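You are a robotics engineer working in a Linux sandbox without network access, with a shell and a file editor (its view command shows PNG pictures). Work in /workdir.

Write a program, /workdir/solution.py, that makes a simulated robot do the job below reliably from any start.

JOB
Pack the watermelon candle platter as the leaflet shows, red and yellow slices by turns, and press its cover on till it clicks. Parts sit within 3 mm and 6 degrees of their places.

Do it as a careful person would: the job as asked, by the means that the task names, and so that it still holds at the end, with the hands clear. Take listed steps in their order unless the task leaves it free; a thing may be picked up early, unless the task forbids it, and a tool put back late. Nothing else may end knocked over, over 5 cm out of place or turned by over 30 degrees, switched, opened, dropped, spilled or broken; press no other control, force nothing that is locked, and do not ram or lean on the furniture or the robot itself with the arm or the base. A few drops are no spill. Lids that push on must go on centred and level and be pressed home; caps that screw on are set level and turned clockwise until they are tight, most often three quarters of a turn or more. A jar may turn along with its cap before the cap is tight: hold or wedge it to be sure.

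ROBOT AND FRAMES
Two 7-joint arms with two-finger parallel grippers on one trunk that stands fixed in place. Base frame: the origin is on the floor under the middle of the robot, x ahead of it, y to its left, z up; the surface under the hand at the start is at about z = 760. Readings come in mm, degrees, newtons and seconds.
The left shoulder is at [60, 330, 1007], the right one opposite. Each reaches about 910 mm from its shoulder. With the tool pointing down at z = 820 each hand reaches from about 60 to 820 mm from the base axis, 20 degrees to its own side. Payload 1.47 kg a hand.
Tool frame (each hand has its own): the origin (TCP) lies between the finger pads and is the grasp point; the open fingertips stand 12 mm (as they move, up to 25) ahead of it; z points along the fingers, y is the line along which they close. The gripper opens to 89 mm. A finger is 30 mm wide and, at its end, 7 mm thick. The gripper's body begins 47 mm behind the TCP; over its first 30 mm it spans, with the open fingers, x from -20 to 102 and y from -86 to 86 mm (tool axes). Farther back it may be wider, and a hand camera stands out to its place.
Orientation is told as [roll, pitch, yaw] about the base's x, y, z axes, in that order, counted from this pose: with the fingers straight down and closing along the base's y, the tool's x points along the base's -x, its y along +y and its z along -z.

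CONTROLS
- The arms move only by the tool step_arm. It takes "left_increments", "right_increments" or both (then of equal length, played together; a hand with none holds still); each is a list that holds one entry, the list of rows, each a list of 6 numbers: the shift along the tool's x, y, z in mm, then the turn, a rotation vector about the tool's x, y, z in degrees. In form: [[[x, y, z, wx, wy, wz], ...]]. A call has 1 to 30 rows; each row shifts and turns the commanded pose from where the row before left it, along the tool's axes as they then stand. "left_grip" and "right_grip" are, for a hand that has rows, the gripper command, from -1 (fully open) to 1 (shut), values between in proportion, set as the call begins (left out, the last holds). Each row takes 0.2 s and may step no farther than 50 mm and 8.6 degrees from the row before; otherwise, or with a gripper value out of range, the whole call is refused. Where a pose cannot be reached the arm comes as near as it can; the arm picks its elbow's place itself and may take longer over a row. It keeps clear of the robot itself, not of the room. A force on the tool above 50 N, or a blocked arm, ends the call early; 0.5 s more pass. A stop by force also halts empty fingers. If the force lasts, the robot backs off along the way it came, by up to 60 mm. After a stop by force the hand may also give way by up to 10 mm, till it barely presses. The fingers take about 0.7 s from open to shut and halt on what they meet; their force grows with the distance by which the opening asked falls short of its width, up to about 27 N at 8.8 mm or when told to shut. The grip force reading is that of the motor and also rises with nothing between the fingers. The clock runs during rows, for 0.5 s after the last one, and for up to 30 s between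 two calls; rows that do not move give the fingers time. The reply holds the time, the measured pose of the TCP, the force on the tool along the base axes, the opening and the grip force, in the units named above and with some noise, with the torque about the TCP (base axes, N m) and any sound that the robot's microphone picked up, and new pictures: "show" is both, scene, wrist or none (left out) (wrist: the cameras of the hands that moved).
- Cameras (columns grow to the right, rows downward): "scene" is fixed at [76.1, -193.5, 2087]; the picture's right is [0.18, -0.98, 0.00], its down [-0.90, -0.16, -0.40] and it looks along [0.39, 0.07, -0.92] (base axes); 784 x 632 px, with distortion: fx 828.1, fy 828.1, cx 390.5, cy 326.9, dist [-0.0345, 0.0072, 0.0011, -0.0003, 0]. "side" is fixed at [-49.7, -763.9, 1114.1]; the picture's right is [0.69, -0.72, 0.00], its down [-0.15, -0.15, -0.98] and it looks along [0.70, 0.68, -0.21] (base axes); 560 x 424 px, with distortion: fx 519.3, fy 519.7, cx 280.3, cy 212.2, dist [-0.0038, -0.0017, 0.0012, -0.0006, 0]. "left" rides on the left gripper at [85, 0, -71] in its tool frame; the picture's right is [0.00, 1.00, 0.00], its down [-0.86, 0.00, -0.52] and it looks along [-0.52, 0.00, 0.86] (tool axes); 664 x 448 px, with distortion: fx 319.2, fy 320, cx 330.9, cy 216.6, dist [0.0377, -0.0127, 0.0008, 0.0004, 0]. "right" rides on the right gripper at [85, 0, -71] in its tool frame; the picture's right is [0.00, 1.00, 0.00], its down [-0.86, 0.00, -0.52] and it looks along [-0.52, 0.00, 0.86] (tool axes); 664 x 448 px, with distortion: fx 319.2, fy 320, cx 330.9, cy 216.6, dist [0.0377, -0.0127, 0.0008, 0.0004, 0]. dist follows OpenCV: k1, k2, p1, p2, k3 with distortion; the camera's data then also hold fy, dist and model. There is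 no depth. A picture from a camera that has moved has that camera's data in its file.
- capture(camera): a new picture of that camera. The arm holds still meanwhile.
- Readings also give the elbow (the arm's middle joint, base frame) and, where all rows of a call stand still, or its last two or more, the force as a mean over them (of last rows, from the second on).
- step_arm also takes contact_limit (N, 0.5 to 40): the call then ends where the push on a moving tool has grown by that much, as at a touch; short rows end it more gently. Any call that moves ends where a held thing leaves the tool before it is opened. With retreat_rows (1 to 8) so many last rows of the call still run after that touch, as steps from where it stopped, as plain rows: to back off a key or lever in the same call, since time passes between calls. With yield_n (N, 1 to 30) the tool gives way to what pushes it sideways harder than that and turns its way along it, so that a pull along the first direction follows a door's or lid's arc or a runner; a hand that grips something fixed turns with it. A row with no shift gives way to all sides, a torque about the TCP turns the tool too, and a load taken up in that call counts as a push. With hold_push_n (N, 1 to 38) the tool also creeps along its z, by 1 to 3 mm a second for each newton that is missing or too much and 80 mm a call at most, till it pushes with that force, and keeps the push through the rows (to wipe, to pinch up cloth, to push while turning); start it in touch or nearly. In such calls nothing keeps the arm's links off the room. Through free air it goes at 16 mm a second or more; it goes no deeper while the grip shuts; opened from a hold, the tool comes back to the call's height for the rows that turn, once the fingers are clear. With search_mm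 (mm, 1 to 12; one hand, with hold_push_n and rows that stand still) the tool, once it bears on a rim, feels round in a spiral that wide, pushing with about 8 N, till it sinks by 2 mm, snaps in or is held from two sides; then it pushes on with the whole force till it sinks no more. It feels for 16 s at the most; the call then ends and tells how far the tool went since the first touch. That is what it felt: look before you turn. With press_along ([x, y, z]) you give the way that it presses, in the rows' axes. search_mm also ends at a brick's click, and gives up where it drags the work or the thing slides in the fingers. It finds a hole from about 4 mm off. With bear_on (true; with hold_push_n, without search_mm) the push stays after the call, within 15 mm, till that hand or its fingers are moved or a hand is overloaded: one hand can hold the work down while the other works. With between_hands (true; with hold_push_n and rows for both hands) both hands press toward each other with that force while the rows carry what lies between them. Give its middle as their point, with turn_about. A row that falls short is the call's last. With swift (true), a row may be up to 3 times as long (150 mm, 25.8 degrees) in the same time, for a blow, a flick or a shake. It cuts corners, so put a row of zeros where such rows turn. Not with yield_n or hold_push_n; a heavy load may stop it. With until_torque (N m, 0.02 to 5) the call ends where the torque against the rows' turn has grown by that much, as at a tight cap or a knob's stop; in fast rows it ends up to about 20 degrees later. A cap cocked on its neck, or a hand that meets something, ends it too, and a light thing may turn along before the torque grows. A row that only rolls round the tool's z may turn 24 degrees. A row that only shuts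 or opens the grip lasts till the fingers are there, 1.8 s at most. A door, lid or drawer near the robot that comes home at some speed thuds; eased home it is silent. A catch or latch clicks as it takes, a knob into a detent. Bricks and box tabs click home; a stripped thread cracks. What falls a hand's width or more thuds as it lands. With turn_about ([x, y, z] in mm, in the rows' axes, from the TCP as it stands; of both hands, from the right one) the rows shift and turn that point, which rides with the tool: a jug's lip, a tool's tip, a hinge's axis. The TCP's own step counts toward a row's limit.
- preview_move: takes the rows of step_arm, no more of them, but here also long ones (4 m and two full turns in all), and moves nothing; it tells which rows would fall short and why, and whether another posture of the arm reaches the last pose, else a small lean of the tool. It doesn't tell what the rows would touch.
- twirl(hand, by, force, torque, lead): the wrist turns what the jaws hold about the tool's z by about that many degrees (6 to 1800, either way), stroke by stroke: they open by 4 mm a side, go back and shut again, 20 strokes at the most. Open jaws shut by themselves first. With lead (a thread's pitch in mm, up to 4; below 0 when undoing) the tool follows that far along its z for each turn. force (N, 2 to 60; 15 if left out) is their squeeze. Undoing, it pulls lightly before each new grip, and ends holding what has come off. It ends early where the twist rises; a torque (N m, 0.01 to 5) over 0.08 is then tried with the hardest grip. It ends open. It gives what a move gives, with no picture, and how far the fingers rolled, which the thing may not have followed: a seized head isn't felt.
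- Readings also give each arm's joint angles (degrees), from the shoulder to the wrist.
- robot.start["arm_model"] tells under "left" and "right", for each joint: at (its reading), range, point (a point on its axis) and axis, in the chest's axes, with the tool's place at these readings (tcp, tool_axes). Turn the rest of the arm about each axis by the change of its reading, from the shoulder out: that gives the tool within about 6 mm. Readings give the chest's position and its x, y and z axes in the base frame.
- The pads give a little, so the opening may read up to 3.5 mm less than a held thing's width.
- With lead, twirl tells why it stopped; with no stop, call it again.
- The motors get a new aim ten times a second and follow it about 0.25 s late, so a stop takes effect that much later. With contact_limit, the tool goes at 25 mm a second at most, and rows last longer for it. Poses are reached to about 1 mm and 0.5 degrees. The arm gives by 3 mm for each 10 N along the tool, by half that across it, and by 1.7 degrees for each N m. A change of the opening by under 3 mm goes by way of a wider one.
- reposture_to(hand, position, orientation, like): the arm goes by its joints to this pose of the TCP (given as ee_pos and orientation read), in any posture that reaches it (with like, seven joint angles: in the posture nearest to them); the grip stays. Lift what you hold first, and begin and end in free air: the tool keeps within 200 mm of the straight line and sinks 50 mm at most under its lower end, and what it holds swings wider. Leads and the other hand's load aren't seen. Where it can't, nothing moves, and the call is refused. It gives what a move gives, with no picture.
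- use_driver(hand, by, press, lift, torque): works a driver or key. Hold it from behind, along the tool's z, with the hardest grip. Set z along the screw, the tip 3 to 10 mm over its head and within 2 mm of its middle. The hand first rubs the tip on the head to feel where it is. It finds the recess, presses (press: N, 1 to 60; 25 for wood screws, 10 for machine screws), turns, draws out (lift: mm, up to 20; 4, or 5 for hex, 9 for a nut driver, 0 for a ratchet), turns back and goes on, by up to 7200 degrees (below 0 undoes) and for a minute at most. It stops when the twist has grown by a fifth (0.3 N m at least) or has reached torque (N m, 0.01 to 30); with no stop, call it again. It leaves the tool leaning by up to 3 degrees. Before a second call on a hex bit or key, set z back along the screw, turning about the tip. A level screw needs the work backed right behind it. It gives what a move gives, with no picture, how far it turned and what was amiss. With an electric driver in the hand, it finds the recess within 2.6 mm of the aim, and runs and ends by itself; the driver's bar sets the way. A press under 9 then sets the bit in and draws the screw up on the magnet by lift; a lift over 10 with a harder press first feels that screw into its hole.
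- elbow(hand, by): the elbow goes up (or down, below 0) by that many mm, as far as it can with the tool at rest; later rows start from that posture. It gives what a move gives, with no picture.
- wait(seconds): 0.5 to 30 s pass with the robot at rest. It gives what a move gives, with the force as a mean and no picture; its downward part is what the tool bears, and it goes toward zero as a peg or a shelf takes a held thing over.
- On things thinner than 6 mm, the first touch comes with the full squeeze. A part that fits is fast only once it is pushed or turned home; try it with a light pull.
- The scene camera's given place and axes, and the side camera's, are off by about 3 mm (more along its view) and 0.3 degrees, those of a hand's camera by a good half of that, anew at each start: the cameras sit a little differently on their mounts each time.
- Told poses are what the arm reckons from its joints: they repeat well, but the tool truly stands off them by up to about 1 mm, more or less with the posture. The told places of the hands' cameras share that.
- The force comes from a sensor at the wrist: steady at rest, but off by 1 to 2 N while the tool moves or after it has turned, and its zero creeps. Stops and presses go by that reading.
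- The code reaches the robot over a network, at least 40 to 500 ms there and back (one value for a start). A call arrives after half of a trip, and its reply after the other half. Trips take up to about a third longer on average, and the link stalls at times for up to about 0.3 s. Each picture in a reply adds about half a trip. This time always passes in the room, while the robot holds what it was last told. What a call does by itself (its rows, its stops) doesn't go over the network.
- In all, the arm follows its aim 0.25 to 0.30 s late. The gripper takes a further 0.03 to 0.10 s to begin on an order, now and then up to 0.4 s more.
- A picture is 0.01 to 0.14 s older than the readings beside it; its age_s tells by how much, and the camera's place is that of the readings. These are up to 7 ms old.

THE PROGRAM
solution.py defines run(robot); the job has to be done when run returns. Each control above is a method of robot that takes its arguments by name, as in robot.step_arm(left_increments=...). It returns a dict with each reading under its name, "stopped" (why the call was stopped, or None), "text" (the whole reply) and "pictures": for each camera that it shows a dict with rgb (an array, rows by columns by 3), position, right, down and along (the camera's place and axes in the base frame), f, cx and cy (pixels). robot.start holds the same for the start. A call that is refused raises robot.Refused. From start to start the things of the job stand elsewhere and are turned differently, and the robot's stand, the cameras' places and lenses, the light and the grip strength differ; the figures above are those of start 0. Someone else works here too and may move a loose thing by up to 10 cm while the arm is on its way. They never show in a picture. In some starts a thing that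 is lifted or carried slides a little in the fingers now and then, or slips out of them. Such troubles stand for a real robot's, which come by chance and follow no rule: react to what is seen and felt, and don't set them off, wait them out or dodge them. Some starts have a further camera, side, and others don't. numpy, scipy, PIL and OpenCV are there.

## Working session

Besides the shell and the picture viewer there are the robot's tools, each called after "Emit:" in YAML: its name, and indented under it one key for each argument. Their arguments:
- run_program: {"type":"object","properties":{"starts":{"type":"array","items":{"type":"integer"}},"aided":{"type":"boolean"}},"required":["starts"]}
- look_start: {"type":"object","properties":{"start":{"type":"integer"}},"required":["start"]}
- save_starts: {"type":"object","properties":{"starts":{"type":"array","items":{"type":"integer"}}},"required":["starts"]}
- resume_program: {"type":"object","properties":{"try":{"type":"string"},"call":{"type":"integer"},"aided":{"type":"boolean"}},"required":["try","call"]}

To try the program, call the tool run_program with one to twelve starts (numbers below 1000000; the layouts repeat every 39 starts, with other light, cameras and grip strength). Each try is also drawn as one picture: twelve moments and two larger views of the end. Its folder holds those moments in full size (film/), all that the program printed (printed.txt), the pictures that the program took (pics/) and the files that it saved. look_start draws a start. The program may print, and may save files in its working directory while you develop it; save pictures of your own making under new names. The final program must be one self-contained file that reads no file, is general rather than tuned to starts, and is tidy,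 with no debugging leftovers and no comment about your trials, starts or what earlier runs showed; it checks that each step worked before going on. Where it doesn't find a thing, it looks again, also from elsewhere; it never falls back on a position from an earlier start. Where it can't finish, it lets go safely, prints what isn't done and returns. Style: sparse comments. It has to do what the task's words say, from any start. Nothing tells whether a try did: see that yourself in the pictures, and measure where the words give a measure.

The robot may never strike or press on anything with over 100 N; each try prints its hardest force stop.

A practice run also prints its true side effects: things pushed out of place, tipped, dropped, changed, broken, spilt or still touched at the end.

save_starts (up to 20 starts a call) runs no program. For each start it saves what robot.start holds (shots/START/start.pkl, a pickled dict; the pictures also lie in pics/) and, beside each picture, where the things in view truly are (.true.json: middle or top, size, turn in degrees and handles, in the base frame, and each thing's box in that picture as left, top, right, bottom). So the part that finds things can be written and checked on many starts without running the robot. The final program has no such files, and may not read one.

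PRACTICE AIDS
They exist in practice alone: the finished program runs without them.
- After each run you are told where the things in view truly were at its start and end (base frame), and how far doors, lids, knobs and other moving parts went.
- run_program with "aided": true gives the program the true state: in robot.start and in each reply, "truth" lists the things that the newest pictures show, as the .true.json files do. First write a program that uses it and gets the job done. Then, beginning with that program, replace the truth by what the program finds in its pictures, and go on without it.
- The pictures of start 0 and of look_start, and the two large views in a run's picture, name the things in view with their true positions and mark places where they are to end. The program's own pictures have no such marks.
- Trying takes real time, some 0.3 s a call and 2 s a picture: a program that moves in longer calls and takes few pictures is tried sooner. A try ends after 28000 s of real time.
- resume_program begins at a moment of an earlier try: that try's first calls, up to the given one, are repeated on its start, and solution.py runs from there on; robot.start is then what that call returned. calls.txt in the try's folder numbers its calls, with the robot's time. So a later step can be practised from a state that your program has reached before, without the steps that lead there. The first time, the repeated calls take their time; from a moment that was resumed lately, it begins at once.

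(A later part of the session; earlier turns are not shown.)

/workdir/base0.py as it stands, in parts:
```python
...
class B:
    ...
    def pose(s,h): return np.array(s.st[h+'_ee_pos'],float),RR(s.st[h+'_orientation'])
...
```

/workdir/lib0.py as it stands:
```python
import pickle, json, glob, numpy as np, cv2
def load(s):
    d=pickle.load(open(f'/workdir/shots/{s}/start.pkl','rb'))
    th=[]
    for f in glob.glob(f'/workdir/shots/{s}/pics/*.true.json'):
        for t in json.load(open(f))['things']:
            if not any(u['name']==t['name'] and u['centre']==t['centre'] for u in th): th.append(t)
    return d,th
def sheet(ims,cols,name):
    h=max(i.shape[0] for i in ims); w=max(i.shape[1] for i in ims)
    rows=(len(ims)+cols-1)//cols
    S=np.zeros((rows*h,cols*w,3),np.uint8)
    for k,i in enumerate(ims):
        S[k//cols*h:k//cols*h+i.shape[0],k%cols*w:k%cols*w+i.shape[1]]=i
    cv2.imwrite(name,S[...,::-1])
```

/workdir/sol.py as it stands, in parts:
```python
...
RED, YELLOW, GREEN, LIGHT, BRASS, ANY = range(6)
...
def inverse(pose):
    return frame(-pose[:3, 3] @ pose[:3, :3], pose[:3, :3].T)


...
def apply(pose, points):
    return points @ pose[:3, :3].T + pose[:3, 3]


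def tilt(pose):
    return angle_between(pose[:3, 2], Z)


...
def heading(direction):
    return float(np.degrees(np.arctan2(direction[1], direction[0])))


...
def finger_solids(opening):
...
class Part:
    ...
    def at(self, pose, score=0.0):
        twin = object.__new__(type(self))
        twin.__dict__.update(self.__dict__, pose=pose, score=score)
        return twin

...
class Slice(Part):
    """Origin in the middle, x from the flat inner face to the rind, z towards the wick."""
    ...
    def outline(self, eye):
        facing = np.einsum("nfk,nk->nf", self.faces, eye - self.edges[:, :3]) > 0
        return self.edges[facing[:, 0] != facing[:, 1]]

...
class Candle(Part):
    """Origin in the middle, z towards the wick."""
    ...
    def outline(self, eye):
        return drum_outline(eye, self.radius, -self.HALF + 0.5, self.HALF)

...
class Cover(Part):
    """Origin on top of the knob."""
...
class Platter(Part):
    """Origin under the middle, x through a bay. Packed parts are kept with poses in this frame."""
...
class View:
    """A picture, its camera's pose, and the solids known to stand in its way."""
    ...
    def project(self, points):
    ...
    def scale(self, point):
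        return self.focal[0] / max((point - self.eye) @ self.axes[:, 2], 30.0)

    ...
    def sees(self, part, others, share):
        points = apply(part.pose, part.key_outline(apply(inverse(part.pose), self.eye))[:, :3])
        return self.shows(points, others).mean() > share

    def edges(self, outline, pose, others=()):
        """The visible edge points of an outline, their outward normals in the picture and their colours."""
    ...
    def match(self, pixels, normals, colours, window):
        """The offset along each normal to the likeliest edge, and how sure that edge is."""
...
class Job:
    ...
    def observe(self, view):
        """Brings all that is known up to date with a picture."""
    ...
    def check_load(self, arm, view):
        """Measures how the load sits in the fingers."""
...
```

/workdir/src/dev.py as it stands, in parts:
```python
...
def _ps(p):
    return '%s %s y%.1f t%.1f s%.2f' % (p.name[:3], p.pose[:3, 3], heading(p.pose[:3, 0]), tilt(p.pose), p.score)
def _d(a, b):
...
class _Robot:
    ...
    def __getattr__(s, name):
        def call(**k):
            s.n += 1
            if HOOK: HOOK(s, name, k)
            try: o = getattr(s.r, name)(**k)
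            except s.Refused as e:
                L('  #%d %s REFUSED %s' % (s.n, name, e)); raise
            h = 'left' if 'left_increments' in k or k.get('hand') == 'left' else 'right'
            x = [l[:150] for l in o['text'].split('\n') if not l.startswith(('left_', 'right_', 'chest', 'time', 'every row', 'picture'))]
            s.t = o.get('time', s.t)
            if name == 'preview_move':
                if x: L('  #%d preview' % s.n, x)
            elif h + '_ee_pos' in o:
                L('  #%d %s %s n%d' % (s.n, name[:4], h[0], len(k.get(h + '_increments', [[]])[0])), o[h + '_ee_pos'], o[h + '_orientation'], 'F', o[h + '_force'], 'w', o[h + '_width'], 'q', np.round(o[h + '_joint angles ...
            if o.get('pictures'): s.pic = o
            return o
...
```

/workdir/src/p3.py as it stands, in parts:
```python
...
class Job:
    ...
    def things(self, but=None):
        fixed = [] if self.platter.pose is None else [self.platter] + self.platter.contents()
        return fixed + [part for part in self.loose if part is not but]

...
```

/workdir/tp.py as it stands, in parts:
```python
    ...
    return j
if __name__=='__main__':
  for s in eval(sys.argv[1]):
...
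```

```bash
cd /workdir && head -75 runs/007_start0/log.txt | cut -c1-330; tail -1 runs/007_start0/log.txt
```

```text
calib [(array([-0.4,  1. ,  1.6]), 0.99), (array([ 0.6, -3.6, -0.9]), 0.93)]
SURVEY
  #2 step l n18 [309.2, 520.2, 1026.1] [-0.3, -0.1, 127.4] F [0.6, 1.6, 0.2] w 88.9 q [-18.  79. -71.] t 5.2 ["left joints allow a turn about the tool's z of: [170.0, -340.0]"]
  #4 step r n18 [310.1, -520.6, 1026.4] [0.0, -0.2, -127.3] F [-0.4, 0.2, 0.6] w 88.9 q [-29.  85. -60.] t 10.2 ["right joints allow a turn about the tool's z of: [340.0, -170.0]"]
LOOK 0 (#5) 4.3s pla [ 639.7 -105.5  759.9] y25.5 t0.0 s0.87
   loose red [732.1  35.5 778.8] y89.3 t12.5 s0.85 | red [486.6 122.2 781.7] y95.6 t2.0 s0.85 | red [547.4  29.9 780.6] y-80.4 t0.4 s0.85 | yel [697.7 156.5 779.2] y-58.7 t0.5 s0.97 | yel [440.6  12.8 778. ] y-26.2 t13.6 s0.96 | yel [612.3 132.7 781.8] y13.6 t4.2 s0.88 | whi [ 498.  -325.8  793.2] y0.0 t0.9 s1.00 | cov [ 655.1 -
   truth round gi [644.0, -106.0, 772.0] y-95.0 t0 | round wh [499.0, -327.0, 796.0] y131.0 t0 | red slic [489.0, 122.0, 785.0] y95.0 t0 | yellow s [442.0, 12.0, 781.0] y-26.0 t12 | red slic [735.0, 34.0, 783.0] y89.0 t13 | yellow s [615.0, 133.0, 785.0] y15.0 t0 | red slic [549.0, 30.0, 785.0] y-80.0 t0 | yellow s [699.0, 156.0
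PLAN red [547.4  29.9 780.6] y-80.4 t0.4 s0.85 right lean 0 open 58.0 slot 5 cost 1.2
  #7 step r n16 [546.4, 32.0, 864.6] [0.3, -0.1, -170.2] F [-0.4, 0.0, 0.7] w 88.9 q [ 6. 58. 23.] t 20.1 ["right joints allow a turn about the tool's z of: [170.0, -230.0]"]
  #8 step r n1 [546.7, 31.7, 865.1] [0.3, -0.1, -170.5] F [-0.1, 0.1, 0.7] w 88.9 q [ 7. 58. 23.] t 21.3 ["right joints allow a turn about the tool's z of: [170.0, -230.0]"]
LOOK 1 (#8) 0.1s pla [ 639.7 -105.5  759.9] y25.5 t0.0 s0.87
   loose red [732.1  35.5 778.8] y89.3 t12.5 s0.85 | red [487.8 122.5 783.7] y95.3 t0.1 s0.98 | red [549.1  29.8 785.2] y-80.6 t0.0 s0.99 | yel [697.7 156.5 779.2] y-58.7 t0.5 s0.97 | yel [440.8  12.1 780.1] y-25.7 t11.4 s0.85 | yel [612.3 132.7 781.8] y13.6 t4.2 s0.88 | whi [ 498.  -325.8  793.2] y0.0 t0.9 s1.00 | cov [ 655.1 -
   truth round gi [644.0, -106.0, 772.0] y-95.0 t0 | round wh [499.0, -327.0, 796.0] y131.0 t0 | red slic [489.0, 122.0, 785.0] y95.0 t0 | yellow s [442.0, 12.0, 781.0] y-26.0 t12 | red slic [735.0, 34.0, 783.0] y89.0 t13 | yellow s [615.0, 133.0, 785.0] y15.0 t0 | red slic [549.0, 30.0, 785.0] y-80.0 t0 | yellow s [699.0, 156.0
  #9 step r n1 [546.7, 31.7, 865.1] [0.3, -0.1, -170.5] F [-0.2, -0.1, 0.7] w 58.1 q [ 7. 58. 23.] t 23.1 ["right joints allow a turn about the tool's z of: [170.0, -230.0]"]
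  #10 step r n3 [548.9, 29.8, 836.0] [-0.2, 0.0, -170.5] F [-0.1, 0.0, 0.4] w 58.1 q [ 7. 54. 22.] t 24.7 ["right joints allow a turn about the tool's z of: [170.0, -230.0]"]
  #11 step r n1 [548.8, 29.8, 836.3] [-0.2, 0.0, -170.5] F [-0.2, 0.0, 0.3] w 58.1 q [ 7. 54. 22.] t 25.9 ["right joints allow a turn about the tool's z of: [170.0, -230.0]"]
LOOK 2 (#11) 0.1s pla [ 639.7 -105.5  759.9] y25.5 t0.0 s0.87
   loose red [732.1  35.5 778.8] y89.3 t12.5 s0.85 | red [487.6 122.5 783.9] y95.4 t0.2 s0.97 | red [548.9  29.6 785.1] y-80.5 t0.2 s0.99 | yel [697.7 156.5 779.2] y-58.7 t0.5 s0.97 | yel [440.7  12.  780.3] y-25.9 t11.4 s0.84 | yel [612.3 132.7 781.8] y13.6 t4.2 s0.88 | whi [ 498.  -325.8  793.2] y0.0 t0.9 s1.00 | cov [ 655.1 -
   truth round gi [644.0, -106.0, 772.0] y-95.0 t0 | round wh [499.0, -327.0, 796.0] y131.0 t0 | red slic [489.0, 122.0, 785.0] y95.0 t0 | yellow s [442.0, 12.0, 781.0] y-26.0 t12 | red slic [735.0, 34.0, 783.0] y89.0 t13 | yellow s [615.0, 133.0, 785.0] y15.0 t0 | red slic [549.0, 30.0, 785.0] y-80.0 t0 | yellow s [699.0, 156.0
  #12 step r n3 [549.9, 29.6, 827.8] [0.3, 0.0, -170.5] F [-0.2, -0.4, 0.8] w 58.1 q [ 7. 54. 22.] t 27.8 ["right joints allow a turn about the tool's z of: [170.0, -230.0]"]
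  #13 step r n4 [548.0, 29.6, 813.2] [0.3, 0.0, -170.5] F [-0.1, 0.1, 0.2] w 58.1 q [ 7. 52. 22.] t 29.6 ["right joints allow a turn about the tool's z of: [180.0, -230.0]"]
  #14 step r n2 [549.2, 30.3, 808.1] [-0.1, 0.5, -170.6] F [0.2, -0.3, -0.1] w 58.1 q [ 8. 50. 22.] t 31.1 ["right joints allow a turn about the tool's z of: [180.0, -230.0]"]
  #15 step r n1 [549.1, 29.1, 808.2] [-0.1, 0.0, -170.6] F [0.0, -0.3, 0.0] w 58.1 q [ 8. 51. 22.] t 32.3 ["right joints allow a turn about the tool's z of: [180.0, -230.0]"]
  #16 step r n1 [549.4, 30.4, 808.1] [0.4, 0.0, -170.0] F [0.1, -0.2, 0.0] w 58.1 q [ 7. 51. 22.] t 33.5 ["right joints allow a turn about the tool's z of: [180.0, -230.0]"]
  #17 step r n1 [548.2, 29.0, 808.1] [-0.1, 0.0, -170.6] F [0.0, -0.3, -0.3] w 58.1 q [ 8. 51. 22.] t 34.7 ["right joints allow a turn about the tool's z of: [180.0, -230.0]"]
  #18 step r n1 [548.4, 29.1, 808.4] [-0.1, 0.0, -170.6] F [0.0, -0.1, -0.1] w 44.1 q [ 8. 51. 22.] t 36.1 ["right joints allow a turn about the tool's z of: [180.0, -230.0]"]
  #19 step r n4 [548.1, 29.0, 830.4] [-0.1, 0.0, -170.6] F [0.2, -0.1, -1.1] w 44.1 q [ 7. 54. 22.] t 37.9 ["right joints allow a turn about the tool's z of: [170.0, -230.0]"]
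INSERT
  #21 step r n11 [678.4, -133.1, 862.4] [0.2, 0.1, -124.8] F [0.2, -0.1, -0.5] w 44.1 q [  5.  63. -40.] t 41.6 ["right joints allow a turn about the tool's z of: [230.0, -150.0]"]
  #22 step r n1 [678.1, -131.7, 862.4] [0.3, 0.0, -124.8] F [0.3, 0.0, -0.7] w 44.1 q [  5.  63. -40.] t 42.8 ["right joints allow a turn about the tool's z of: [230.0, -150.0]"]
LOAD red slice shift [0.6 0.1 0.4] turn [ 0.  -0.2  0.5] s0.74
LOOK 3 (#22) 0.1s pla [ 644.  -105.8  759.2] y25.2 t0.0 s0.95
   loose red [732.1  35.5 778.8] y89.3 t12.5 s0.85 | red [487.6 122.5 783.9] y95.4 t0.2 s0.97 | yel [697.7 156.5 779.2] y-58.7 t0.5 s0.97 | yel [440.7  12.  780.3] y-25.9 t11.4 s0.84 | yel [612.3 132.7 781.8] y13.6 t4.2 s0.88 | whi [ 498.  -325.8  793.2] y0.0 t0.9 s1.00 | cov [ 655.1 -340.8  854.2] y-0.0 t1.0 s1.00
   truth round gi [644.0, -106.0, 772.0] y-95.0 t0 | round wh [499.0, -327.0, 796.0] y131.0 t0 | red slic [489.0, 122.0, 785.0] y95.0 t0 | yellow s [442.0, 12.0, 781.0] y-26.0 t12 | red slic [735.0, 34.0, 783.0] y89.0 t13 | yellow s [615.0, 133.0, 785.0] y15.0 t0 | red slic [679.0, -132.0, 839.0] y-35.0 t0 | yellow s [699.0, 156
  #23 step r n3 [681.3, -133.1, 850.2] [-0.1, 0.4, -124.3] F [-0.1, -0.1, -0.9] w 44.1 q [  5.  62. -41.] t 44.8 ["right joints allow a turn about the tool's z of: [240.0, -150.0]"]
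  #24 step r n5 [682.1, -132.5, 826.7] [0.2, -0.1, -123.8] F [0.0, 0.1, -0.5] w 44.1 q [  5.  60. -41.] t 46.8 ["right joints allow a turn about the tool's z of: [240.0, -150.0]"]
  #25 step r n1 [682.0, -132.5, 826.7] [0.2, -0.1, -123.8] F [0.0, 0.0, -0.5] w 44.1 q [  5.  60. -41.] t 48.0 ["right joints allow a turn about the tool's z of: [240.0, -150.0]"]
LOAD red slice shift [ 0.2 -0.  -0.2] turn [ 0.2  0.6 -0.2] s0.70
LOOK 4 (#25) 0.0s pla [ 644.1 -105.8  759.2] y25.3 t0.1 s0.91
   loose red [732.1  35.5 778.8] y89.3 t12.5 s0.85 | red [487.6 122.5 783.9] y95.4 t0.2 s0.97 | yel [697.7 156.5 779.2] y-58.7 t0.5 s0.97 | yel [440.7  12.  780.3] y-25.9 t11.4 s0.84 | yel [612.3 132.7 781.8] y13.6 t4.2 s0.88 | whi [ 498.  -325.8  793.2] y0.0 t0.9 s1.00 | cov [ 655.1 -340.8  854.2] y-0.0 t1.0 s1.00
   truth round gi [644.0, -106.0, 772.0] y-95.0 t0 | round wh [499.0, -327.0, 796.0] y131.0 t0 | red slic [489.0, 122.0, 785.0] y95.0 t0 | yellow s [442.0, 12.0, 781.0] y-26.0 t12 | red slic [735.0, 34.0, 783.0] y89.0 t13 | yellow s [615.0, 133.0, 785.0] y15.0 t0 | red slic [682.0, -132.0, 803.0] y-34.0 t0 | yellow s [699.0, 156
  #26 step r n1 [682.1, -133.8, 823.6] [-0.2, -0.5, -124.5] F [-0.2, 0.0, -0.2] w 44.1 q [  5.  60. -41.] t 49.6 ["right joints allow a turn about the tool's z of: [240.0, -150.0]"]
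  #27 step r n1 [681.9, -132.6, 824.9] [0.6, -0.4, -124.5] F [0.3, 0.0, -0.7] w 44.1 q [  4.  60. -40.] t 50.8 ["right joints allow a turn about the tool's z of: [240.0, -150.0]"]
  #28 step r n1 [681.7, -132.4, 823.1] [0.1, -0.8, -123.9] F [0.1, 0.0, -0.3] w 44.1 q [  4.  60. -41.] t 52.0 ["right joints allow a turn about the tool's z of: [240.0, -150.0]"]
  #29 step r n9 [682.1, -132.5, 813.5] [0.4, -0.4, -124.4] F [-0.5, -0.4, 2.3] w 44.1 q [  4.  58. -40.] t 54.8 ["right joints allow a turn about the tool's z of: [240.0, -150.0]"]
RELEASE
  #30 step r n1 [682.2, -132.4, 813.5] [0.4, -0.4, -124.4] F [-0.1, -0.4, 2.3] w 44.1 q [  4.  58. -40.] t 56.0 ["right joints allow a turn about the tool's z of: [240.0, -150.0]"]
  #31 step r n1 [682.0, -132.4, 812.4] [0.4, -0.4, -124.4] F [0.1, 0.2, 0.1] w 52.1 q [  4.  58. -40.] t 57.4 ["right joints allow a turn about the tool's z of: [240.0, -150.0]"]
  #32 step r n5 [681.8, -132.3, 846.2] [0.4, -0.4, -124.4] F [0.2, 0.0, -0.1] w 52.1 q [  4.  62. -40.] t 59.4 ["right joints allow a turn about the tool's z of: [230.0, -150.0]"]
  #33 step r n2 [681.8, -132.0, 880.6] [0.5, -0.4, -124.4] F [0.0, -0.1, -0.1] w 52.1 q [  4.  66. -40.] t 60.9 ["right joints allow a turn about the tool's z of: [230.0, -150.0]"]
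  #34 step r n1 [681.8, -131.9, 880.4] [0.4, -0.4, -124.4] F [-0.1, -0.1, -0.1] w 88.9 q [  4.  66. -40.] t 62.5 ["right joints allow a turn about the tool's z of: [230.0, -150.0]"]
  #35 step r n1 [681.8, -131.9, 880.4] [0.4, -0.4, -124.4] F [-0.2, 0.0, 0.0] w 88.9 q [  4.  66. -40.] t 63.7 ["right joints allow a turn about the tool's z of: [230.0, -150.0]"]
LOOK 5 (#35) 0.1s pla [ 644.2 -105.9  759.2] y25.3 t0.0 s0.93
   loose red [732.1  35.5 778.8] y89.3 t12.5 s0.85 | red [487.6 122.5 783.9] y95.4 t0.2 s0.97 | yel [697.7 156.5 779.2] y-58.7 t0.5 s0.97 | yel [440.7  12.  780.3] y-25.9 t11.4 s0.84 | yel [612.3 132.7 781.8] y13.6 t4.2 s0.88 | whi [ 498.  -325.8  793.2] y0.0 t0.9 s1.00 | cov [ 655.1 -340.8  854.2] y-0.0 t1.0 s1.00
   packed 5 [-0.2  0.3  0.8 -0.   0.   0. ] s0.91
   truth round gi [644.0, -106.0, 772.0] y-95.0 t0 | round wh [499.0, -327.0, 796.0] y131.0 t0 | red slic [489.0, 122.0, 785.0] y95.0 t0 | yellow s [442.0, 12.0, 781.0] y-26.0 t12 | red slic [735.0, 34.0, 783.0] y89.0 t13 | yellow s [615.0, 133.0, 785.0] y15.0 t0 | red slic [683.0, -132.0, 790.0] y-34.0 t0 | yellow s [699.0, 156
PLAN red [487.6 122.5 783.9] y95.4 t0.2 s0.97 right lean 0 open 58.0 slot 3 cost 1.2
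  #37 step r n10 [487.3, 123.5, 868.6] [-0.4, 0.2, -174.7] F [-0.2, 0.3, 0.0] w 88.9 q [ 5. 60. 38.] t 67.5 ["right joints allow a turn about the tool's z of: [150.0, -230.0]"]
  #38 step r n1 [488.5, 122.6, 867.8] [-0.4, 0.2, -174.6] F [0.1, 0.1, 0.0] w 88.9 q [ 6. 60. 38.] t 68.7 ["right joints allow a turn about the tool's z of: [150.0, -230.0]"]
LOOK 6 (#38) 0.1s pla [ 644.2 -105.9  759.2] y25.3 t0.0 s0.93
   loose red [732.1  35.5 778.8] y89.3 t12.5 s0.85 | red [488.9 121.7 785.4] y95.7 t0.4 s0.93 | yel [697.7 156.5 779.2] y-58.7 t0.5 s0.97 | yel [441.7  11.7 780.7] y-25.9 t12.2 s0.84 | yel [612.3 132.7 781.8] y13.6 t4.2 s0.88 | whi [ 498.  -325.8  793.2] y0.0 t0.9 s1.00 | cov [ 655.1 -340.8  854.2] y-0.0 t1.0 s1.00
   packed 5 [-0.2  0.3  0.8 -0.   0.   0. ] s0.91
   truth round gi [644.0, -106.0, 772.0] y-95.0 t0 | round wh [499.0, -327.0, 796.0] y131.0 t0 | red slic [489.0, 122.0, 785.0] y95.0 t0 | yellow s [442.0, 12.0, 781.0] y-26.0 t12 | red slic [735.0, 34.0, 783.0] y89.0 t13 | yellow s [615.0, 133.0, 785.0] y15.0 t0 | red slic [683.0, -132.0, 790.0] y-34.0 t0 | yellow s [699.0, 156
  #39 step r n1 [488.5, 122.6, 867.9] [-0.4, 0.2, -174.6] F [0.3, -0.1, 0.0] w 58.1 q [ 6. 60. 38.] t 70.5 ["right joints allow a turn about the tool's z of: [150.0, -230.0]"]
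  #40 step r n4 [488.5, 121.8, 835.6] [0.5, -0.2, -174.6] F [0.2, 0.1, -0.1] w 58.1 q [ 7. 57. 37.] t 72.3 ["right joints allow a turn about the tool's z of: [160.0, -240.0]"]
  #41 step r n1 [488.5, 121.8, 836.1] [0.5, -0.1, -174.6] F [0.1, -0.1, 0.0] w 58.1 q [ 7. 57. 37.] t 73.5 ["right joints allow a turn about the tool's z of: [160.0, -240.0]"]
LOOK 7 (#41) 0.0s pla [ 644.2 -105.9  759.2] y25.3 t0.0 s0.93
   loose red [732.1  35.5 778.8] y89.3 t12.5 s0.85 | red [488.7 121.9 784.9] y95.5 t0.3 s0.92 | yel [697.7 156.5 779.2] y-58.7 t0.5 s0.97 | yel [441.7  11.7 780.7] y-25.9 t12.2 s0.84 | yel [612.3 132.7 781.8] y13.6 t4.2 s0.88 | whi [ 498.  -325.8  793.2] y0.0 t0.9 s1.00 | cov [ 655.1 -340.8  854.2] y-0.0 t1.0 s1.00
   packed 5 [-0.2  0.3  0.8 -0.   0.   0. ] s0.91
   truth round gi [644.0, -106.0, 772.0] y-95.0 t0 | round wh [499.0, -327.0, 796.0] y131.0 t0 | red slic [489.0, 122.0, 785.0] y95.0 t0 | yellow s [442.0, 12.0, 781.0] y-26.0 t12 | red slic [735.0, 34.0, 783.0] y89.0 t13 | yellow s [615.0, 133.0, 785.0] y15.0 t0 | red slic [683.0, -132.0, 790.0] y-34.0 t0 | yellow s [699.0, 156
  #42 step r n3 [488.3, 122.6, 827.7] [0.0, 0.3, -174.6] F [0.3, 0.2, 0.5] w 58.1 q [ 7. 55. 37.] t 75.4 ["right joints allow a turn about the tool's z of: [160.0, -240.0]"]
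  #43 step r n4 [488.9, 121.6, 813.7] [0.5, 0.3, -174.1] F [-0.2, -0.1, -0.4] w 58.1 q [ 7. 54. 37.] t 77.2 ["right joints allow a turn about the tool's z of: [160.0, -240.0]"]
  #44 step r n2 [488.0, 121.7, 807.3] [0.0, 0.3, -174.6] F [0.0, -0.1, 0.1] w 58.1 q [ 7. 53. 37.] t 78.6 ["right joints allow a turn about the tool's z of: [160.0, -240.0]"]
  #45 step r n1 [488.1, 121.8, 807.6] [0.0, 0.3, -174.6] F [0.1, -0.2, 0.0] w 58.1 q [ 7. 53. 37.] t 79.8 ["right joints allow a turn about the tool's z of: [160.0, -240.0]"]
  #46 step r n1 [489.2, 121.8, 808.6] [0.0, 0.3, -174.6] F [0.2, 0.1, -0.1] w 58.1 q [ 7. 53. 37.] t 81.0 ["right joints allow a turn about the tool's z of: [160.0, -240.0]"]
END calls 404 looks 65 cpu 26 real 931
```

```bash
cd /workdir && export OMP_NUM_THREADS=1 OPENBLAS_NUM_THREADS=1 && sed -i "s/'every row', 'picture'/'every row', 'picture', 'left joints', 'right joints'/" src/dev.py && cat > rp.py <<'E'
import sys,pickle,glob,time
from sol import *
from lib0 import sheet
np.set_printoptions(precision=2,suppress=True,linewidth=170)
K={k.name:k for k in (Slice(RED),Slice(YELLOW),Candle(),Cover())}
def P(s): return K[s[0]].at(s[1],s[2])
def looks(run): return pickle.load(open(glob.glob('/workdir/runs/%03d_*'%int(run))[0]+'/looks.pkl','rb'))
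class A:
    def held(s): return s.load.at(s.tool@s.load.pose)
def state(l):
    pic=dict(l['pic'],rgb=cv2.imdecode(l['png'],1))
    bl=[(inverse(l['tool']),s) for s in finger_solids(l['opening'])] if l['tool'] is not None else []
    v=View(pic,l['pose'],bl);v.raw=pic['rgb']
    j=object.__new__(Job);j.kinds=list(K.values());j.platter=Platter();j.platter.pose=l['platter'];j.platter.packed={k:P(s) for k,s in l['packed'].items()}
    j.loose=[P(s) for s in l['loose']];j.closed=False;j.overview=v if l['cam']=='scene' else None
    a=A();a.tool=l['tool'];a.opening=l['opening'];a.load=l['load'] and P(l['load']);j.arms=[a]
    return j,a,v
def draw(v,parts,f=1.5,crop=None,others=None):
    im=cv2.resize(v.raw,None,fx=f,fy=f,interpolation=cv2.INTER_CUBIC)
    for p in parts:
        if p is None or p.pose is None:continue
        Q=v.edges(p.outline,p.pose,[o for o in (parts if others is None else others) if o is not p and o is not None and o.pose is not None])[0]
        for u in v.project(Q):cv2.circle(im,tuple((((u+.5)*f-.5)*8).astype(int)),8,(0,255,255),-1,cv2.LINE_AA,3)
        cv2.putText(im,'%.2f'%p.score,tuple((v.project(p.pose[:3,3])*f).astype(int)),0,.5,(0,0,255),2)
    if crop is not None:
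        c,r=crop;u=(v.project(c)*f).astype(int);u=np.clip(u,r,np.array(im.shape[1::-1])-r);im=im[u[1]-r:u[1]+r,u[0]-r:u[0]+r]
    return im
def ps(p): return p and '%s %s y%.1f t%.1f s%.2f'%(p.name[:3],p.pose[:3,3].round(1),heading(p.pose[:3,0]),tilt(p.pose),p.score)
if __name__=='__main__':
    Ls=looks(sys.argv[1]);ims=[];f=float(sys.argv[3]) if len(sys.argv)>3 else 1
    for i in eval(sys.argv[2]+','):
        j,a,v=state(Ls[i])
        try:
            if a.load:j.check_load(a,v)
        except Setback as e:print(i,e)
        j.observe(v)
        h=[a.load.at(a.held().pose,a.load.score)] if a.load else []
        ims.append(draw(v,[j.platter]+j.loose+h,f));cv2.putText(ims[-1],str(i),(5,20),0,.7,(255,255,0),2)
    sheet(ims,min(len(ims),int(2000/ims[0].shape[1])),'v/a.png')
E
grep -E "^(PLAN|LOAD|SETBACK|LOOK|SET_|SURV)|stopped|heard" runs/007_start0/log.txt | sed 's/\["\(left\|right\) joints[^"]*"//' | cut -c1-230 | sed -n '12,85p'
```

```text
LOOK 6 (#38) 0.1s pla [ 644.2 -105.9  759.2] y25.3 t0.0 s0.93
LOOK 7 (#41) 0.0s pla [ 644.2 -105.9  759.2] y25.3 t0.0 s0.93
  #51 step r n17 [517.0, 56.4, 867.0] [0.5, -0.1, -143.2] F [-1.4, 0.5, -0.4] w 33.9 q [ 2. 58.  2.] t 88.3 , 'stopped in row 8 (right hand): the held thing left the tool; the commanded pose is now the measured one']
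SETBACK the red slice slipped out of the fingers
SURVEY
LOOK 8 (#58) 1.0s pla [ 639.9 -105.4  759.9] y25.7 t0.0 s0.86
PLAN red [499.2 102.7 781.4] y101.5 t1.3 s0.86 right lean 0 open 58.0 slot 3 cost 1.2
LOOK 9 (#61) 0.1s pla [ 639.9 -105.4  759.9] y25.7 t0.0 s0.86
LOOK 10 (#64) 0.0s pla [ 639.9 -105.4  759.9] y25.7 t0.0 s0.86
LOAD red slice shift [-0.6 -0.   0.5] turn [-0.2 -0.5 -0.2] s0.89
LOOK 11 (#75) 0.2s pla [ 643.7 -105.9  759.4] y25.4 t0.0 s0.83
LOAD red slice shift [ 0.2 -0.1 -0.3] turn [0.2 0.7 0. ] s0.88
LOOK 12 (#78) 0.0s pla [ 643.7 -105.8  759.5] y25.4 t0.0 s0.76
  #81 step r n9 [602.5, -125.0, 813.6] [0.1, -0.1, -64.8] F [-0.6, 0.1, 0.5] w 44.1 q [ -9.  48. -89.] t 141.2 , "stopped in row 9 (right hand): the force on the tool changed by as much as was asked; the commanded pose now lies on
LOOK 13 (#87) 0.0s pla [ 643.8 -105.8  759.3] y25.3 t0.0 s0.79
PLAN red [733.3  36.  776.3] y89.3 t13.7 s0.85 left lean 30 open 58.0 slot 1 cost 3.4
LOOK 14 (#92) 0.1s pla [ 643.8 -105.8  759.3] y25.3 t0.0 s0.79
LOOK 15 (#95) 0.0s pla [ 643.8 -105.8  759.3] y25.3 t0.0 s0.79
LOAD red slice shift [0.2 0.1 1. ] turn [ 0.2  1.3 -0.3] s0.88
LOOK 16 (#106) 0.1s pla [ 643.7 -106.6  759.9] y25.3 t0.1 s0.80
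LOAD red slice shift [ 0.1 -0.  -0. ] turn [-0.1  0.5 -0.1] s0.85
LOOK 17 (#109) 0.1s pla [ 643.9 -106.4  759.6] y25.2 t0.0 s0.73
  #113 step l n9 [638.2, -58.9, 815.4] [0.1, 28.2, 174.8] F [0.1, -1.2, 0.6] w 44.1 q [-22.  23.  51.] t 195.6 , "stopped in row 9 (left hand): the force on the tool changed by as much as was asked; the commanded pose now lies on 
LOOK 18 (#119) 0.1s pla [ 644.  -106.3  759.8] y25.2 t0.0 s0.81
PLAN red [648.8 -58.6 790.8] y85.4 t6.9 s0.89 right lean 0 open 58.0 slot 1 cost 1.4
LOOK 19 (#124) 0.1s pla [ 644.4 -106.2  759.4] y25.4 t0.0 s0.78
PLAN yel [441.2  12.  780.4] y-26.4 t10.7 s0.92 right lean 0 open 58.0 slot 4 cost 1.5
LOOK 20 (#127) 0.0s pla [ 644.4 -106.2  759.4] y25.4 t0.0 s0.78
LOOK 21 (#130) 0.0s pla [ 644.4 -106.2  759.4] y25.4 t0.0 s0.78
LOAD yellow slice shift [0.4 0.1 0.3] turn [0.1 0.3 0.1] s0.91
LOOK 22 (#141) 0.1s pla [ 643.9 -106.1  759.1] y25.6 t0.1 s0.77
LOAD yellow slice shift [ 0.8 -0.  -0.6] turn [-0.2 -0.4 -0.1] s0.69
LOOK 23 (#145) 0.1s pla [ 644.1 -106.1  759.1] y25.6 t0.1 s0.81
  #149 step r n9 [640.5, -152.3, 813.2] [0.0, 0.0, 175.6] F [-0.1, -0.1, 0.8] w 44.1 q [-12.  52.  29.] t 257.6 , "stopped in row 9 (right hand): the force on the tool changed by as much as was asked; the commanded pose now lies o
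LOOK 24 (#155) 0.2s pla [ 644.1 -106.3  759.6] y25.5 t0.1 s0.80
PLAN yel [613.5 133.9 783.1] y15.9 t0.8 s0.98 right lean 0 open 58.0 slot 0 cost 2.9
LOOK 25 (#158) 0.0s pla [ 644.1 -106.3  759.6] y25.5 t0.1 s0.80
LOOK 26 (#161) 0.0s pla [ 644.1 -106.3  759.6] y25.5 t0.1 s0.80
SETBACK the yellow slice does not sit in the fingers as it should
SET_DOWN
  #174 step r n23 [608.2, 54.1, 810.2] [0.1, 0.2, -149.9] F [0.5, -0.1, 0.4] w 45.8 q [-21.  62.  15.] t 303.5 , "stopped in row 13 (right hand): the force on the tool changed by as much as was asked; the commanded pose now lies o
SURVEY
LOOK 28 (#182) 0.1s pla [ 639.8 -105.2  759.9] y25.7 t0.0 s0.74
PLAN yel [698.8 157.2 776.7] y-58.7 t0.7 s0.97 left lean 0 open 58.0 slot 2 cost 1.4
LOOK 29 (#185) 0.0s pla [ 639.8 -105.2  759.9] y25.7 t0.0 s0.74
LOOK 30 (#188) 0.0s pla [ 639.8 -105.2  759.9] y25.7 t0.0 s0.74
LOAD yellow slice shift [ 0.1 -0.   0.3] turn [0.  0.1 0.3] s0.87
LOOK 31 (#196) 3.7s pla [ 639.8 -105.2  759.9] y25.7 t0.0 s0.00
SETBACK the platter is not where it was
SET_DOWN
  #199 step l n23 [489.2, -84.7, 801.8] [0.1, 0.0, 150.2] F [-0.2, 0.1, 1.3] w 44.1 q [-0. 49. 14.] t 356.1 , "stopped in row 19 (left hand): the force on the tool changed by as much as was asked; the commanded pose now lies on th
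SURVEY
LOOK 32 (#207) 0.1s pla [ 639.8 -105.2  759.9] y25.7 t0.0 s0.74
PLAN yel [612.3  55.4 770.5] y120.2 t1.6 s0.98 right lean 0 open 58.0 slot 2 cost 1.2
LOOK 33 (#210) 3.1s pla [ 639.8 -105.2  759.9] y25.7 t0.0 s0.00
LOOK 34 (#213) 0.0s pla [ 639.8 -105.2  759.9] y25.7 t0.0 s0.00
LOAD yellow slice shift [ 0.1 -0.1 -0.1] turn [-0.1  0.9 -0.4] s0.80
LOOK 35 (#221) 0.2s pla [ 643.8 -105.5  759.5] y25.5 t0.1 s0.55
LOAD yellow slice shift [ 1.1  0.  -0.7] turn [0.1 0.4 0.2] s0.63
LOOK 36 (#225) 0.2s pla [ 644.  -105.7  759.4] y25.4 t0.2 s0.63
  #227 step r n9 [606.3, -79.7, 813.4] [0.1, -1.3, -124.8] F [-0.1, 0.1, 0.2] w 44.1 q [-23.  56. -16.] t 409.6 , "stopped in row 9 (right hand): the force on the tool changed by as much as was asked; the commanded pose now lies o
LOOK 37 (#233) 0.4s pla [ 644.  -105.8  759.3] y25.4 t0.0 s0.67
PLAN yel [606.7 -79.5 792.2] y145.0 t2.1 s0.80 right lean 0 open 58.0 slot 2 cost 1.2
LOOK 38 (#236) 0.3s pla [ 644.1 -105.6  759.4] y25.5 t0.0 s0.70
PLAN yel [491.  -86.2 775.6] y-118.6 t0.7 s0.88 right lean 0 open 58.0 slot 0 cost 1.3
LOOK 39 (#239) 0.0s pla [ 644.1 -105.6  759.4] y25.5 t0.0 s0.70
LOOK 40 (#242) 0.0s pla [ 644.1 -105.6  759.4] y25.5 t0.0 s0.70
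LOAD yellow slice shift [ 0.3 -0.   0.1] turn [0.5 1.  0.2] s0.68
LOOK 41 (#253) 0.3s pla [ 643.8 -105.8  759.4] y25.5 t0.1 s0.72
SETBACK the yellow slice does not sit in the fingers as it should
SET_DOWN
  #260 step r n23 [512.0, -204.5, 799.4] [0.2, -0.8, -149.5] F [-0.1, 0.2, -0.1] w 44.1 q [-16.  39.  -4.] t 468.9 , "stopped in row 18 (right hand): the force on the tool changed by as much as was asked; the commanded pose now li
SURVEY
LOOK 43 (#268) 0.7s pla [ 640.  -105.5  759.9] y25.0 t0.0 s0.73
```

```bash
cd /workdir && export OMP_NUM_THREADS=1 OPENBLAS_NUM_THREADS=1 && python3 rp.py 7 4,18,27,31,37,42 1.5
```

```text
27 the yellow slice does not sit in the fingers as it should
42 the yellow slice does not sit in the fingers as it should
```

View /workdir/v/a.png

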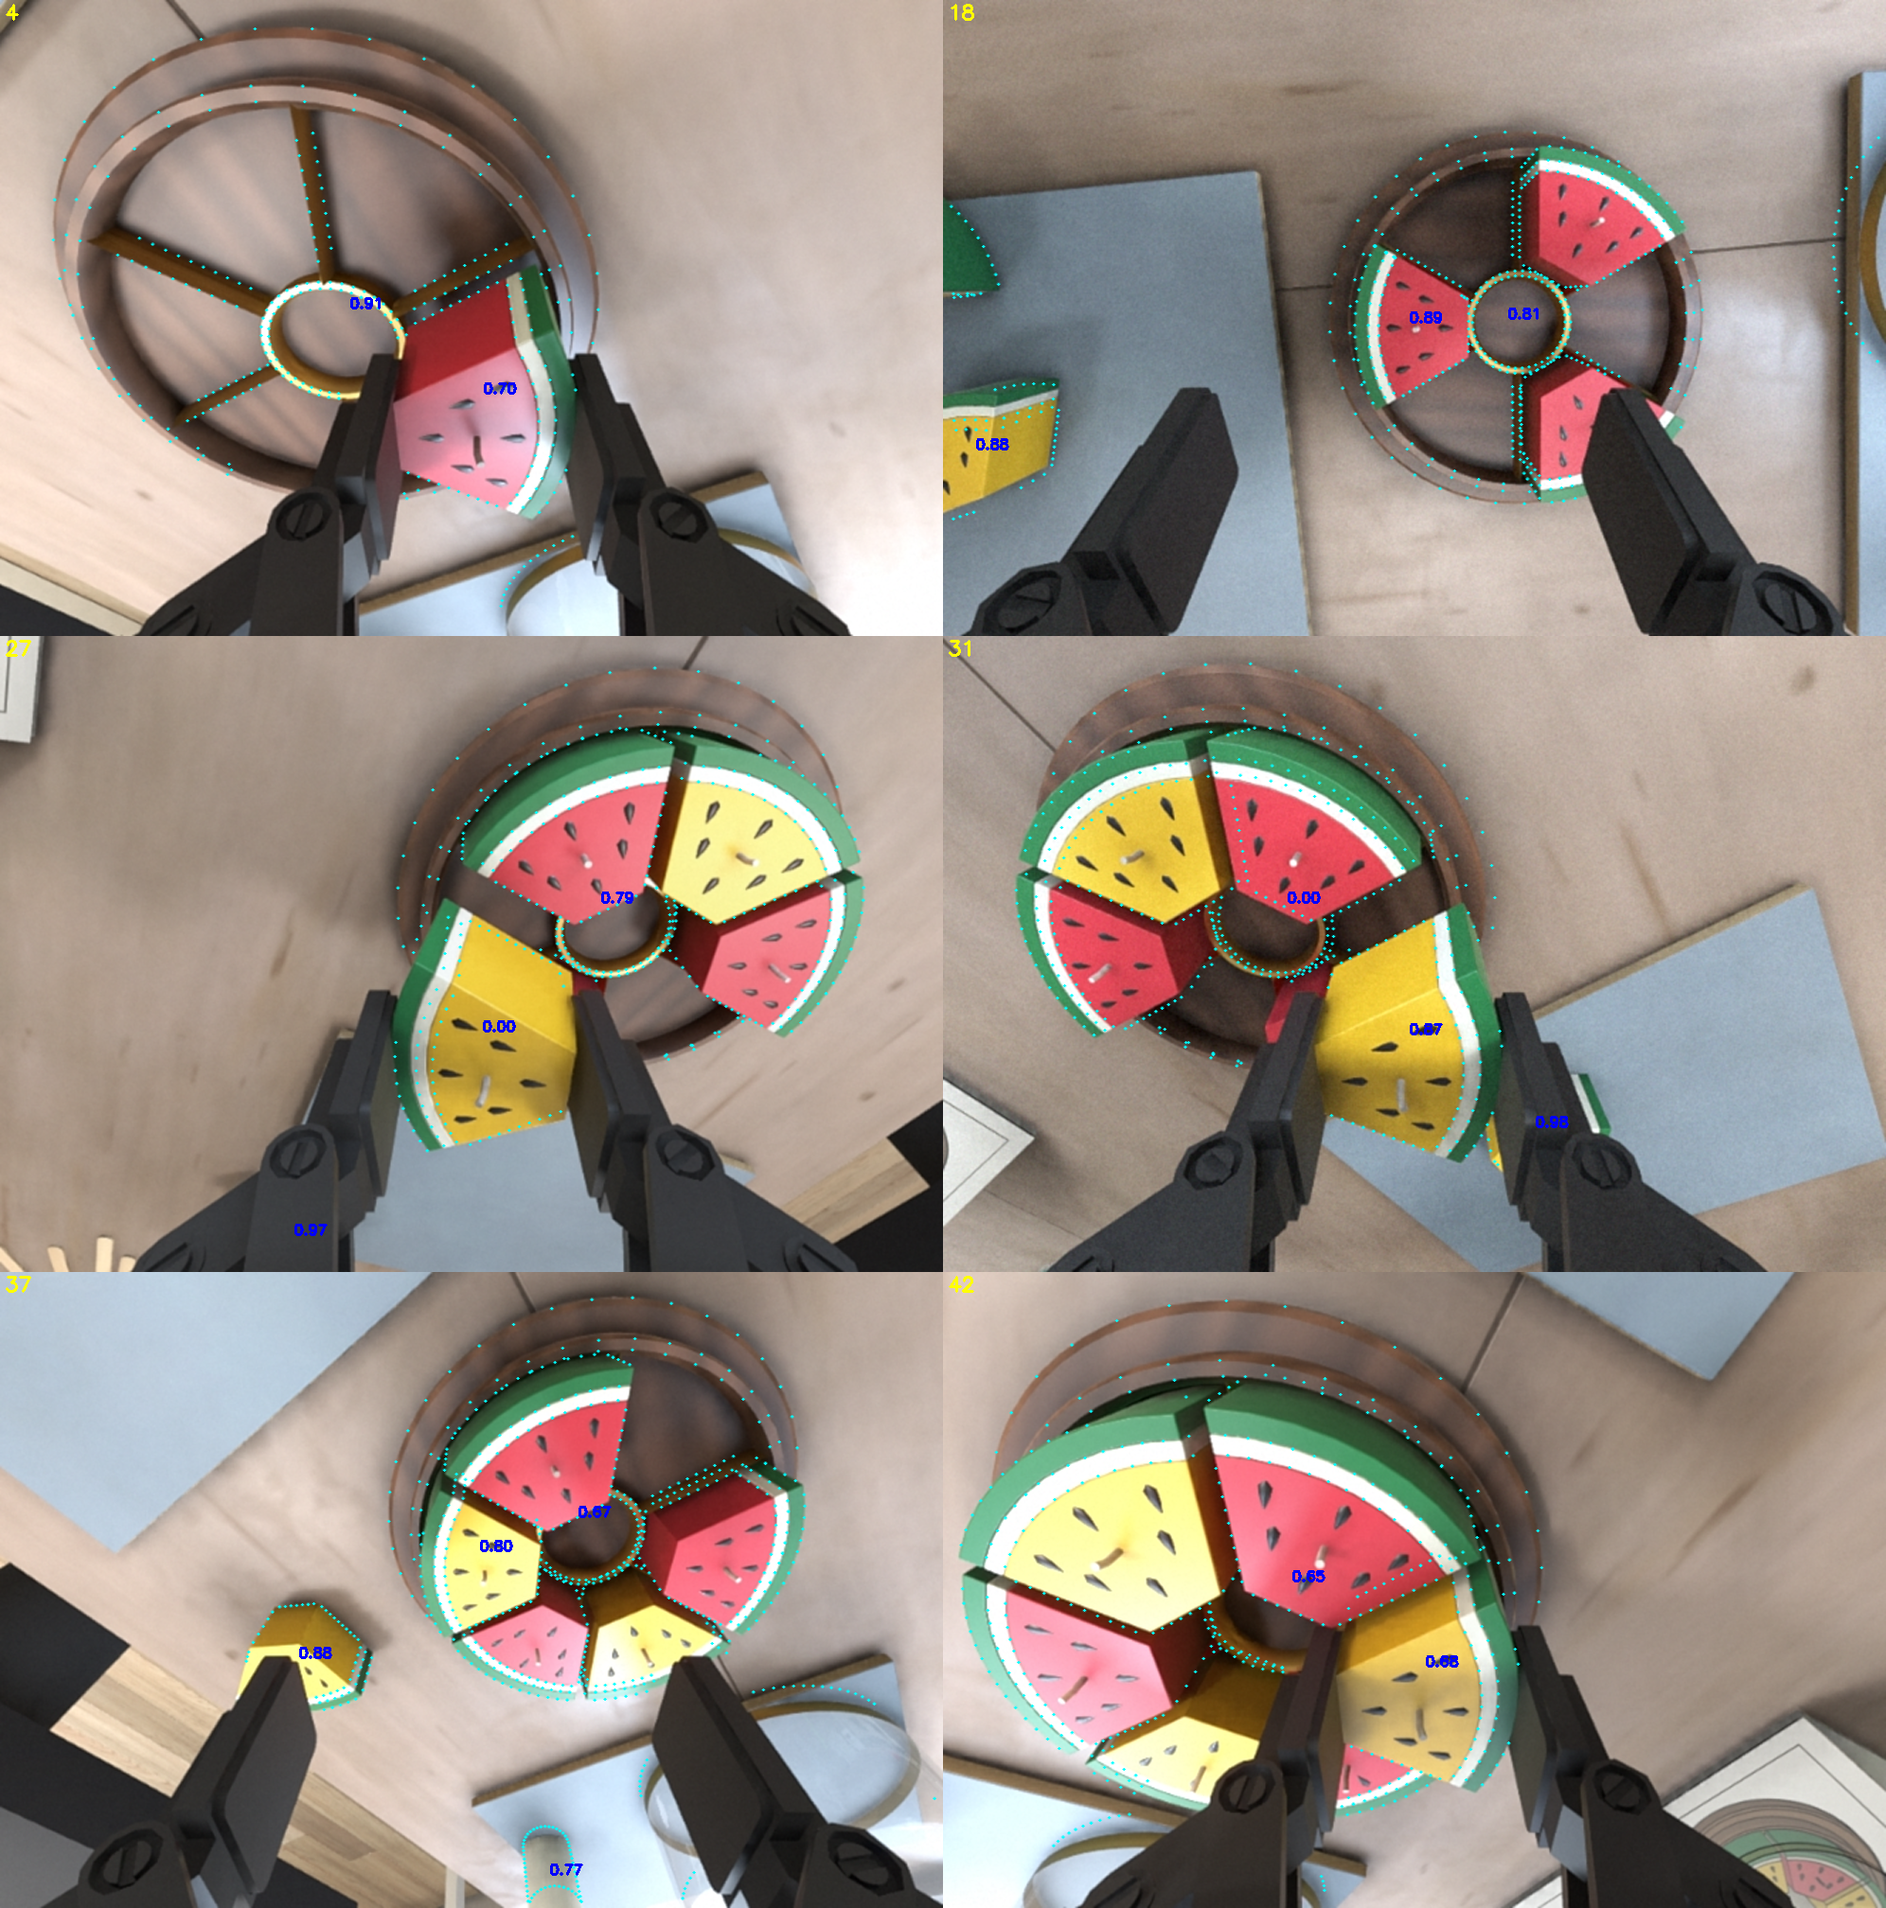

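```bash
cd /workdir && export OMP_NUM_THREADS=1 OPENBLAS_NUM_THREADS=1 && cat > t3.py <<'E'
from rp import *
from collections import defaultdict
names=[]
for up in 'TB':names+=[up+'rind']*14+[up+'pith']*14+[up+'flesh']*14+[up+'inner']*7
for s in '+-':
    names+=['Tside']*10+['Bside']*10+['Vinner']*5+['Vrind']*5+['Vpith']*5+['Vflesh']*5
names=np.array(names)
pn=np.array(['ringI']*42+['ringO']*42+['rimI']*40+['rimO']*40+['flange']*40+['div']*120)
S=defaultdict(list);ims=[]
for i,l in enumerate(looks(7)):
    if l['cam']=='scene':continue
    j,a,v=state(l)
    try:
        if a.load:j.check_load(a,v)
    except Setback:continue
    j.observe(v);h=[a.held()] if a.load else []
    T=j.things()+h
    for p in T:
        o=[q for q in T if q is not p]
        if v.scale(p.pose[:3,3])<1.5 or not v.sees(p,o,.3):continue
        if p.name=='platter':
            if not p.score:continue
            p=Platter().at(p.pose);ref=p.outline(apply(inverse(p.pose),v.eye))[:,:3];N=pn
        elif isinstance(p,Slice):ref=p.edges[:,:3];N=names
        else:continue
        Q,n,c=v.edges(p.outline,p.pose,o);off,sure=v.match(v.project(Q),n,c,2.4)
        k=np.linalg.norm(apply(inverse(p.pose),Q)[:,None]-ref,axis=-1).argmin(1)
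        for nm,of,su in zip(N[k],off,sure):S[p.name[:3],nm,l['cam'][0]].append((of,su))
for nm in sorted({k[:2] for k in S}):
    o=''
    for c in 'lr':
        A=np.array(S[nm+(c,)]).reshape(-1,2)
        if len(A):o+=' | %s n%4d med %5.2f iqr %.2f sure %.2f'%(c,len(A),np.median(A[:,0]),np.subtract(*np.percentile(A[:,0],[75,25])),A[:,1].mean())
    print('%s %-7s'%nm,o)
Ls=looks(7)
for i in (4,42):
    j,a,v=state(Ls[i]);h=a.held();ims.append(draw(v,[h],5,(h.pose[:3,3],490)))
sheet(ims,2,'v/a.png')
E
python3 t3.py
```

```text
pla div      | l n 104 med  0.02 iqr 0.53 sure 0.85 | r n 624 med -0.02 iqr 0.51 sure 0.98
pla flange   | l n  47 med -0.12 iqr 0.30 sure 0.91 | r n 260 med -0.07 iqr 0.40 sure 0.94
pla rimI     | l n  33 med  0.01 iqr 0.17 sure 1.00 | r n 227 med  0.03 iqr 0.21 sure 1.00
pla rimO     | l n  33 med  0.42 iqr 1.07 sure 0.87 | r n 237 med -0.11 iqr 0.80 sure 0.85
pla ringI    | l n  47 med -0.05 iqr 0.14 sure 1.00 | r n 326 med  0.14 iqr 0.28 sure 0.94
pla ringO    | l n  48 med  0.06 iqr 0.21 sure 1.00 | r n 303 med  0.14 iqr 0.26 sure 0.99
red Binner   | r n  14 med -0.03 iqr 0.13 sure 1.00
red Brind    | r n  28 med -0.01 iqr 0.40 sure 0.78
red Bside    | l n  20 med  0.11 iqr 0.23 sure 0.78 | r n 120 med -0.01 iqr 0.12 sure 0.99
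red Tflesh   | l n 140 med -0.11 iqr 0.37 sure 0.90 | r n 699 med -0.22 iqr 0.40 sure 0.79
red Tinner   | l n  28 med -0.68 iqr 0.24 sure 0.76 | r n 175 med -0.14 iqr 0.43 sure 0.83
red Tpith    | l n 140 med -0.99 iqr 0.48 sure 0.90 | r n 705 med -0.44 iqr 0.45 sure 0.83
red Trind    | l n 118 med -0.05 iqr 0.25 sure 0.99 | r n 462 med -0.13 iqr 0.32 sure 0.76
red Tside    | l n 130 med -0.00 iqr 0.57 sure 0.80 | r n 570 med  0.05 iqr 0.21 sure 0.74
red Vflesh   | l n  24 med -0.04 iqr 0.28 sure 0.84 | r n 121 med -0.20 iqr 0.47 sure 0.97
red Vinner   | l n  23 med  0.06 iqr 1.40 sure 0.78 | r n 112 med -0.06 iqr 0.40 sure 0.85
red Vpith    | l n  24 med -0.29 iqr 0.69 sure 0.68 | r n 119 med -0.80 iqr 0.51 sure 0.87
red Vrind    | l n  30 med -0.06 iqr 0.36 sure 0.80 | r n 154 med -0.16 iqr 0.80 sure 0.76
yel Binner   | r n   7 med  0.52 iqr 0.29 sure 1.00
yel Brind    | l n  47 med -0.03 iqr 0.90 sure 0.76 | r n 120 med -0.12 iqr 0.34 sure 0.92
yel Bside    | l n  60 med -0.71 iqr 2.13 sure 0.82 | r n 301 med  0.01 iqr 0.16 sure 0.86
yel Tflesh   | l n  86 med -0.06 iqr 0.26 sure 0.82 | r n 654 med -0.14 iqr 0.49 sure 0.79
yel Tinner   | l n  38 med -0.33 iqr 2.00 sure 0.59 | r n 229 med  0.02 iqr 0.44 sure 0.78
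yel Tpith    | l n  85 med -0.78 iqr 0.70 sure 0.80 | r n 655 med -0.43 iqr 0.61 sure 0.86
yel Trind    | l n  42 med -0.07 iqr 2.36 sure 0.71 | r n 406 med -0.22 iqr 0.33 sure 0.92
yel Tside    | l n  73 med  0.01 iqr 0.16 sure 0.97 | r n 479 med  0.00 iqr 0.26 sure 0.75
yel Vflesh   | l n  32 med -0.32 iqr 2.08 sure 0.47 | r n 178 med -0.31 iqr 0.43 sure 0.85
yel Vinner   | l n  27 med -1.34 iqr 2.08 sure 0.57 | r n 134 med  0.00 iqr 0.38 sure 0.86
yel Vpith    | l n  32 med -1.54 iqr 1.11 sure 0.50 | r n 167 med -0.68 iqr 0.42 sure 0.91
yel Vrind    | l n  10 med  0.09 iqr 0.12 sure 1.00 | r n  57 med -0.74 iqr 2.00 sure 0.62
```

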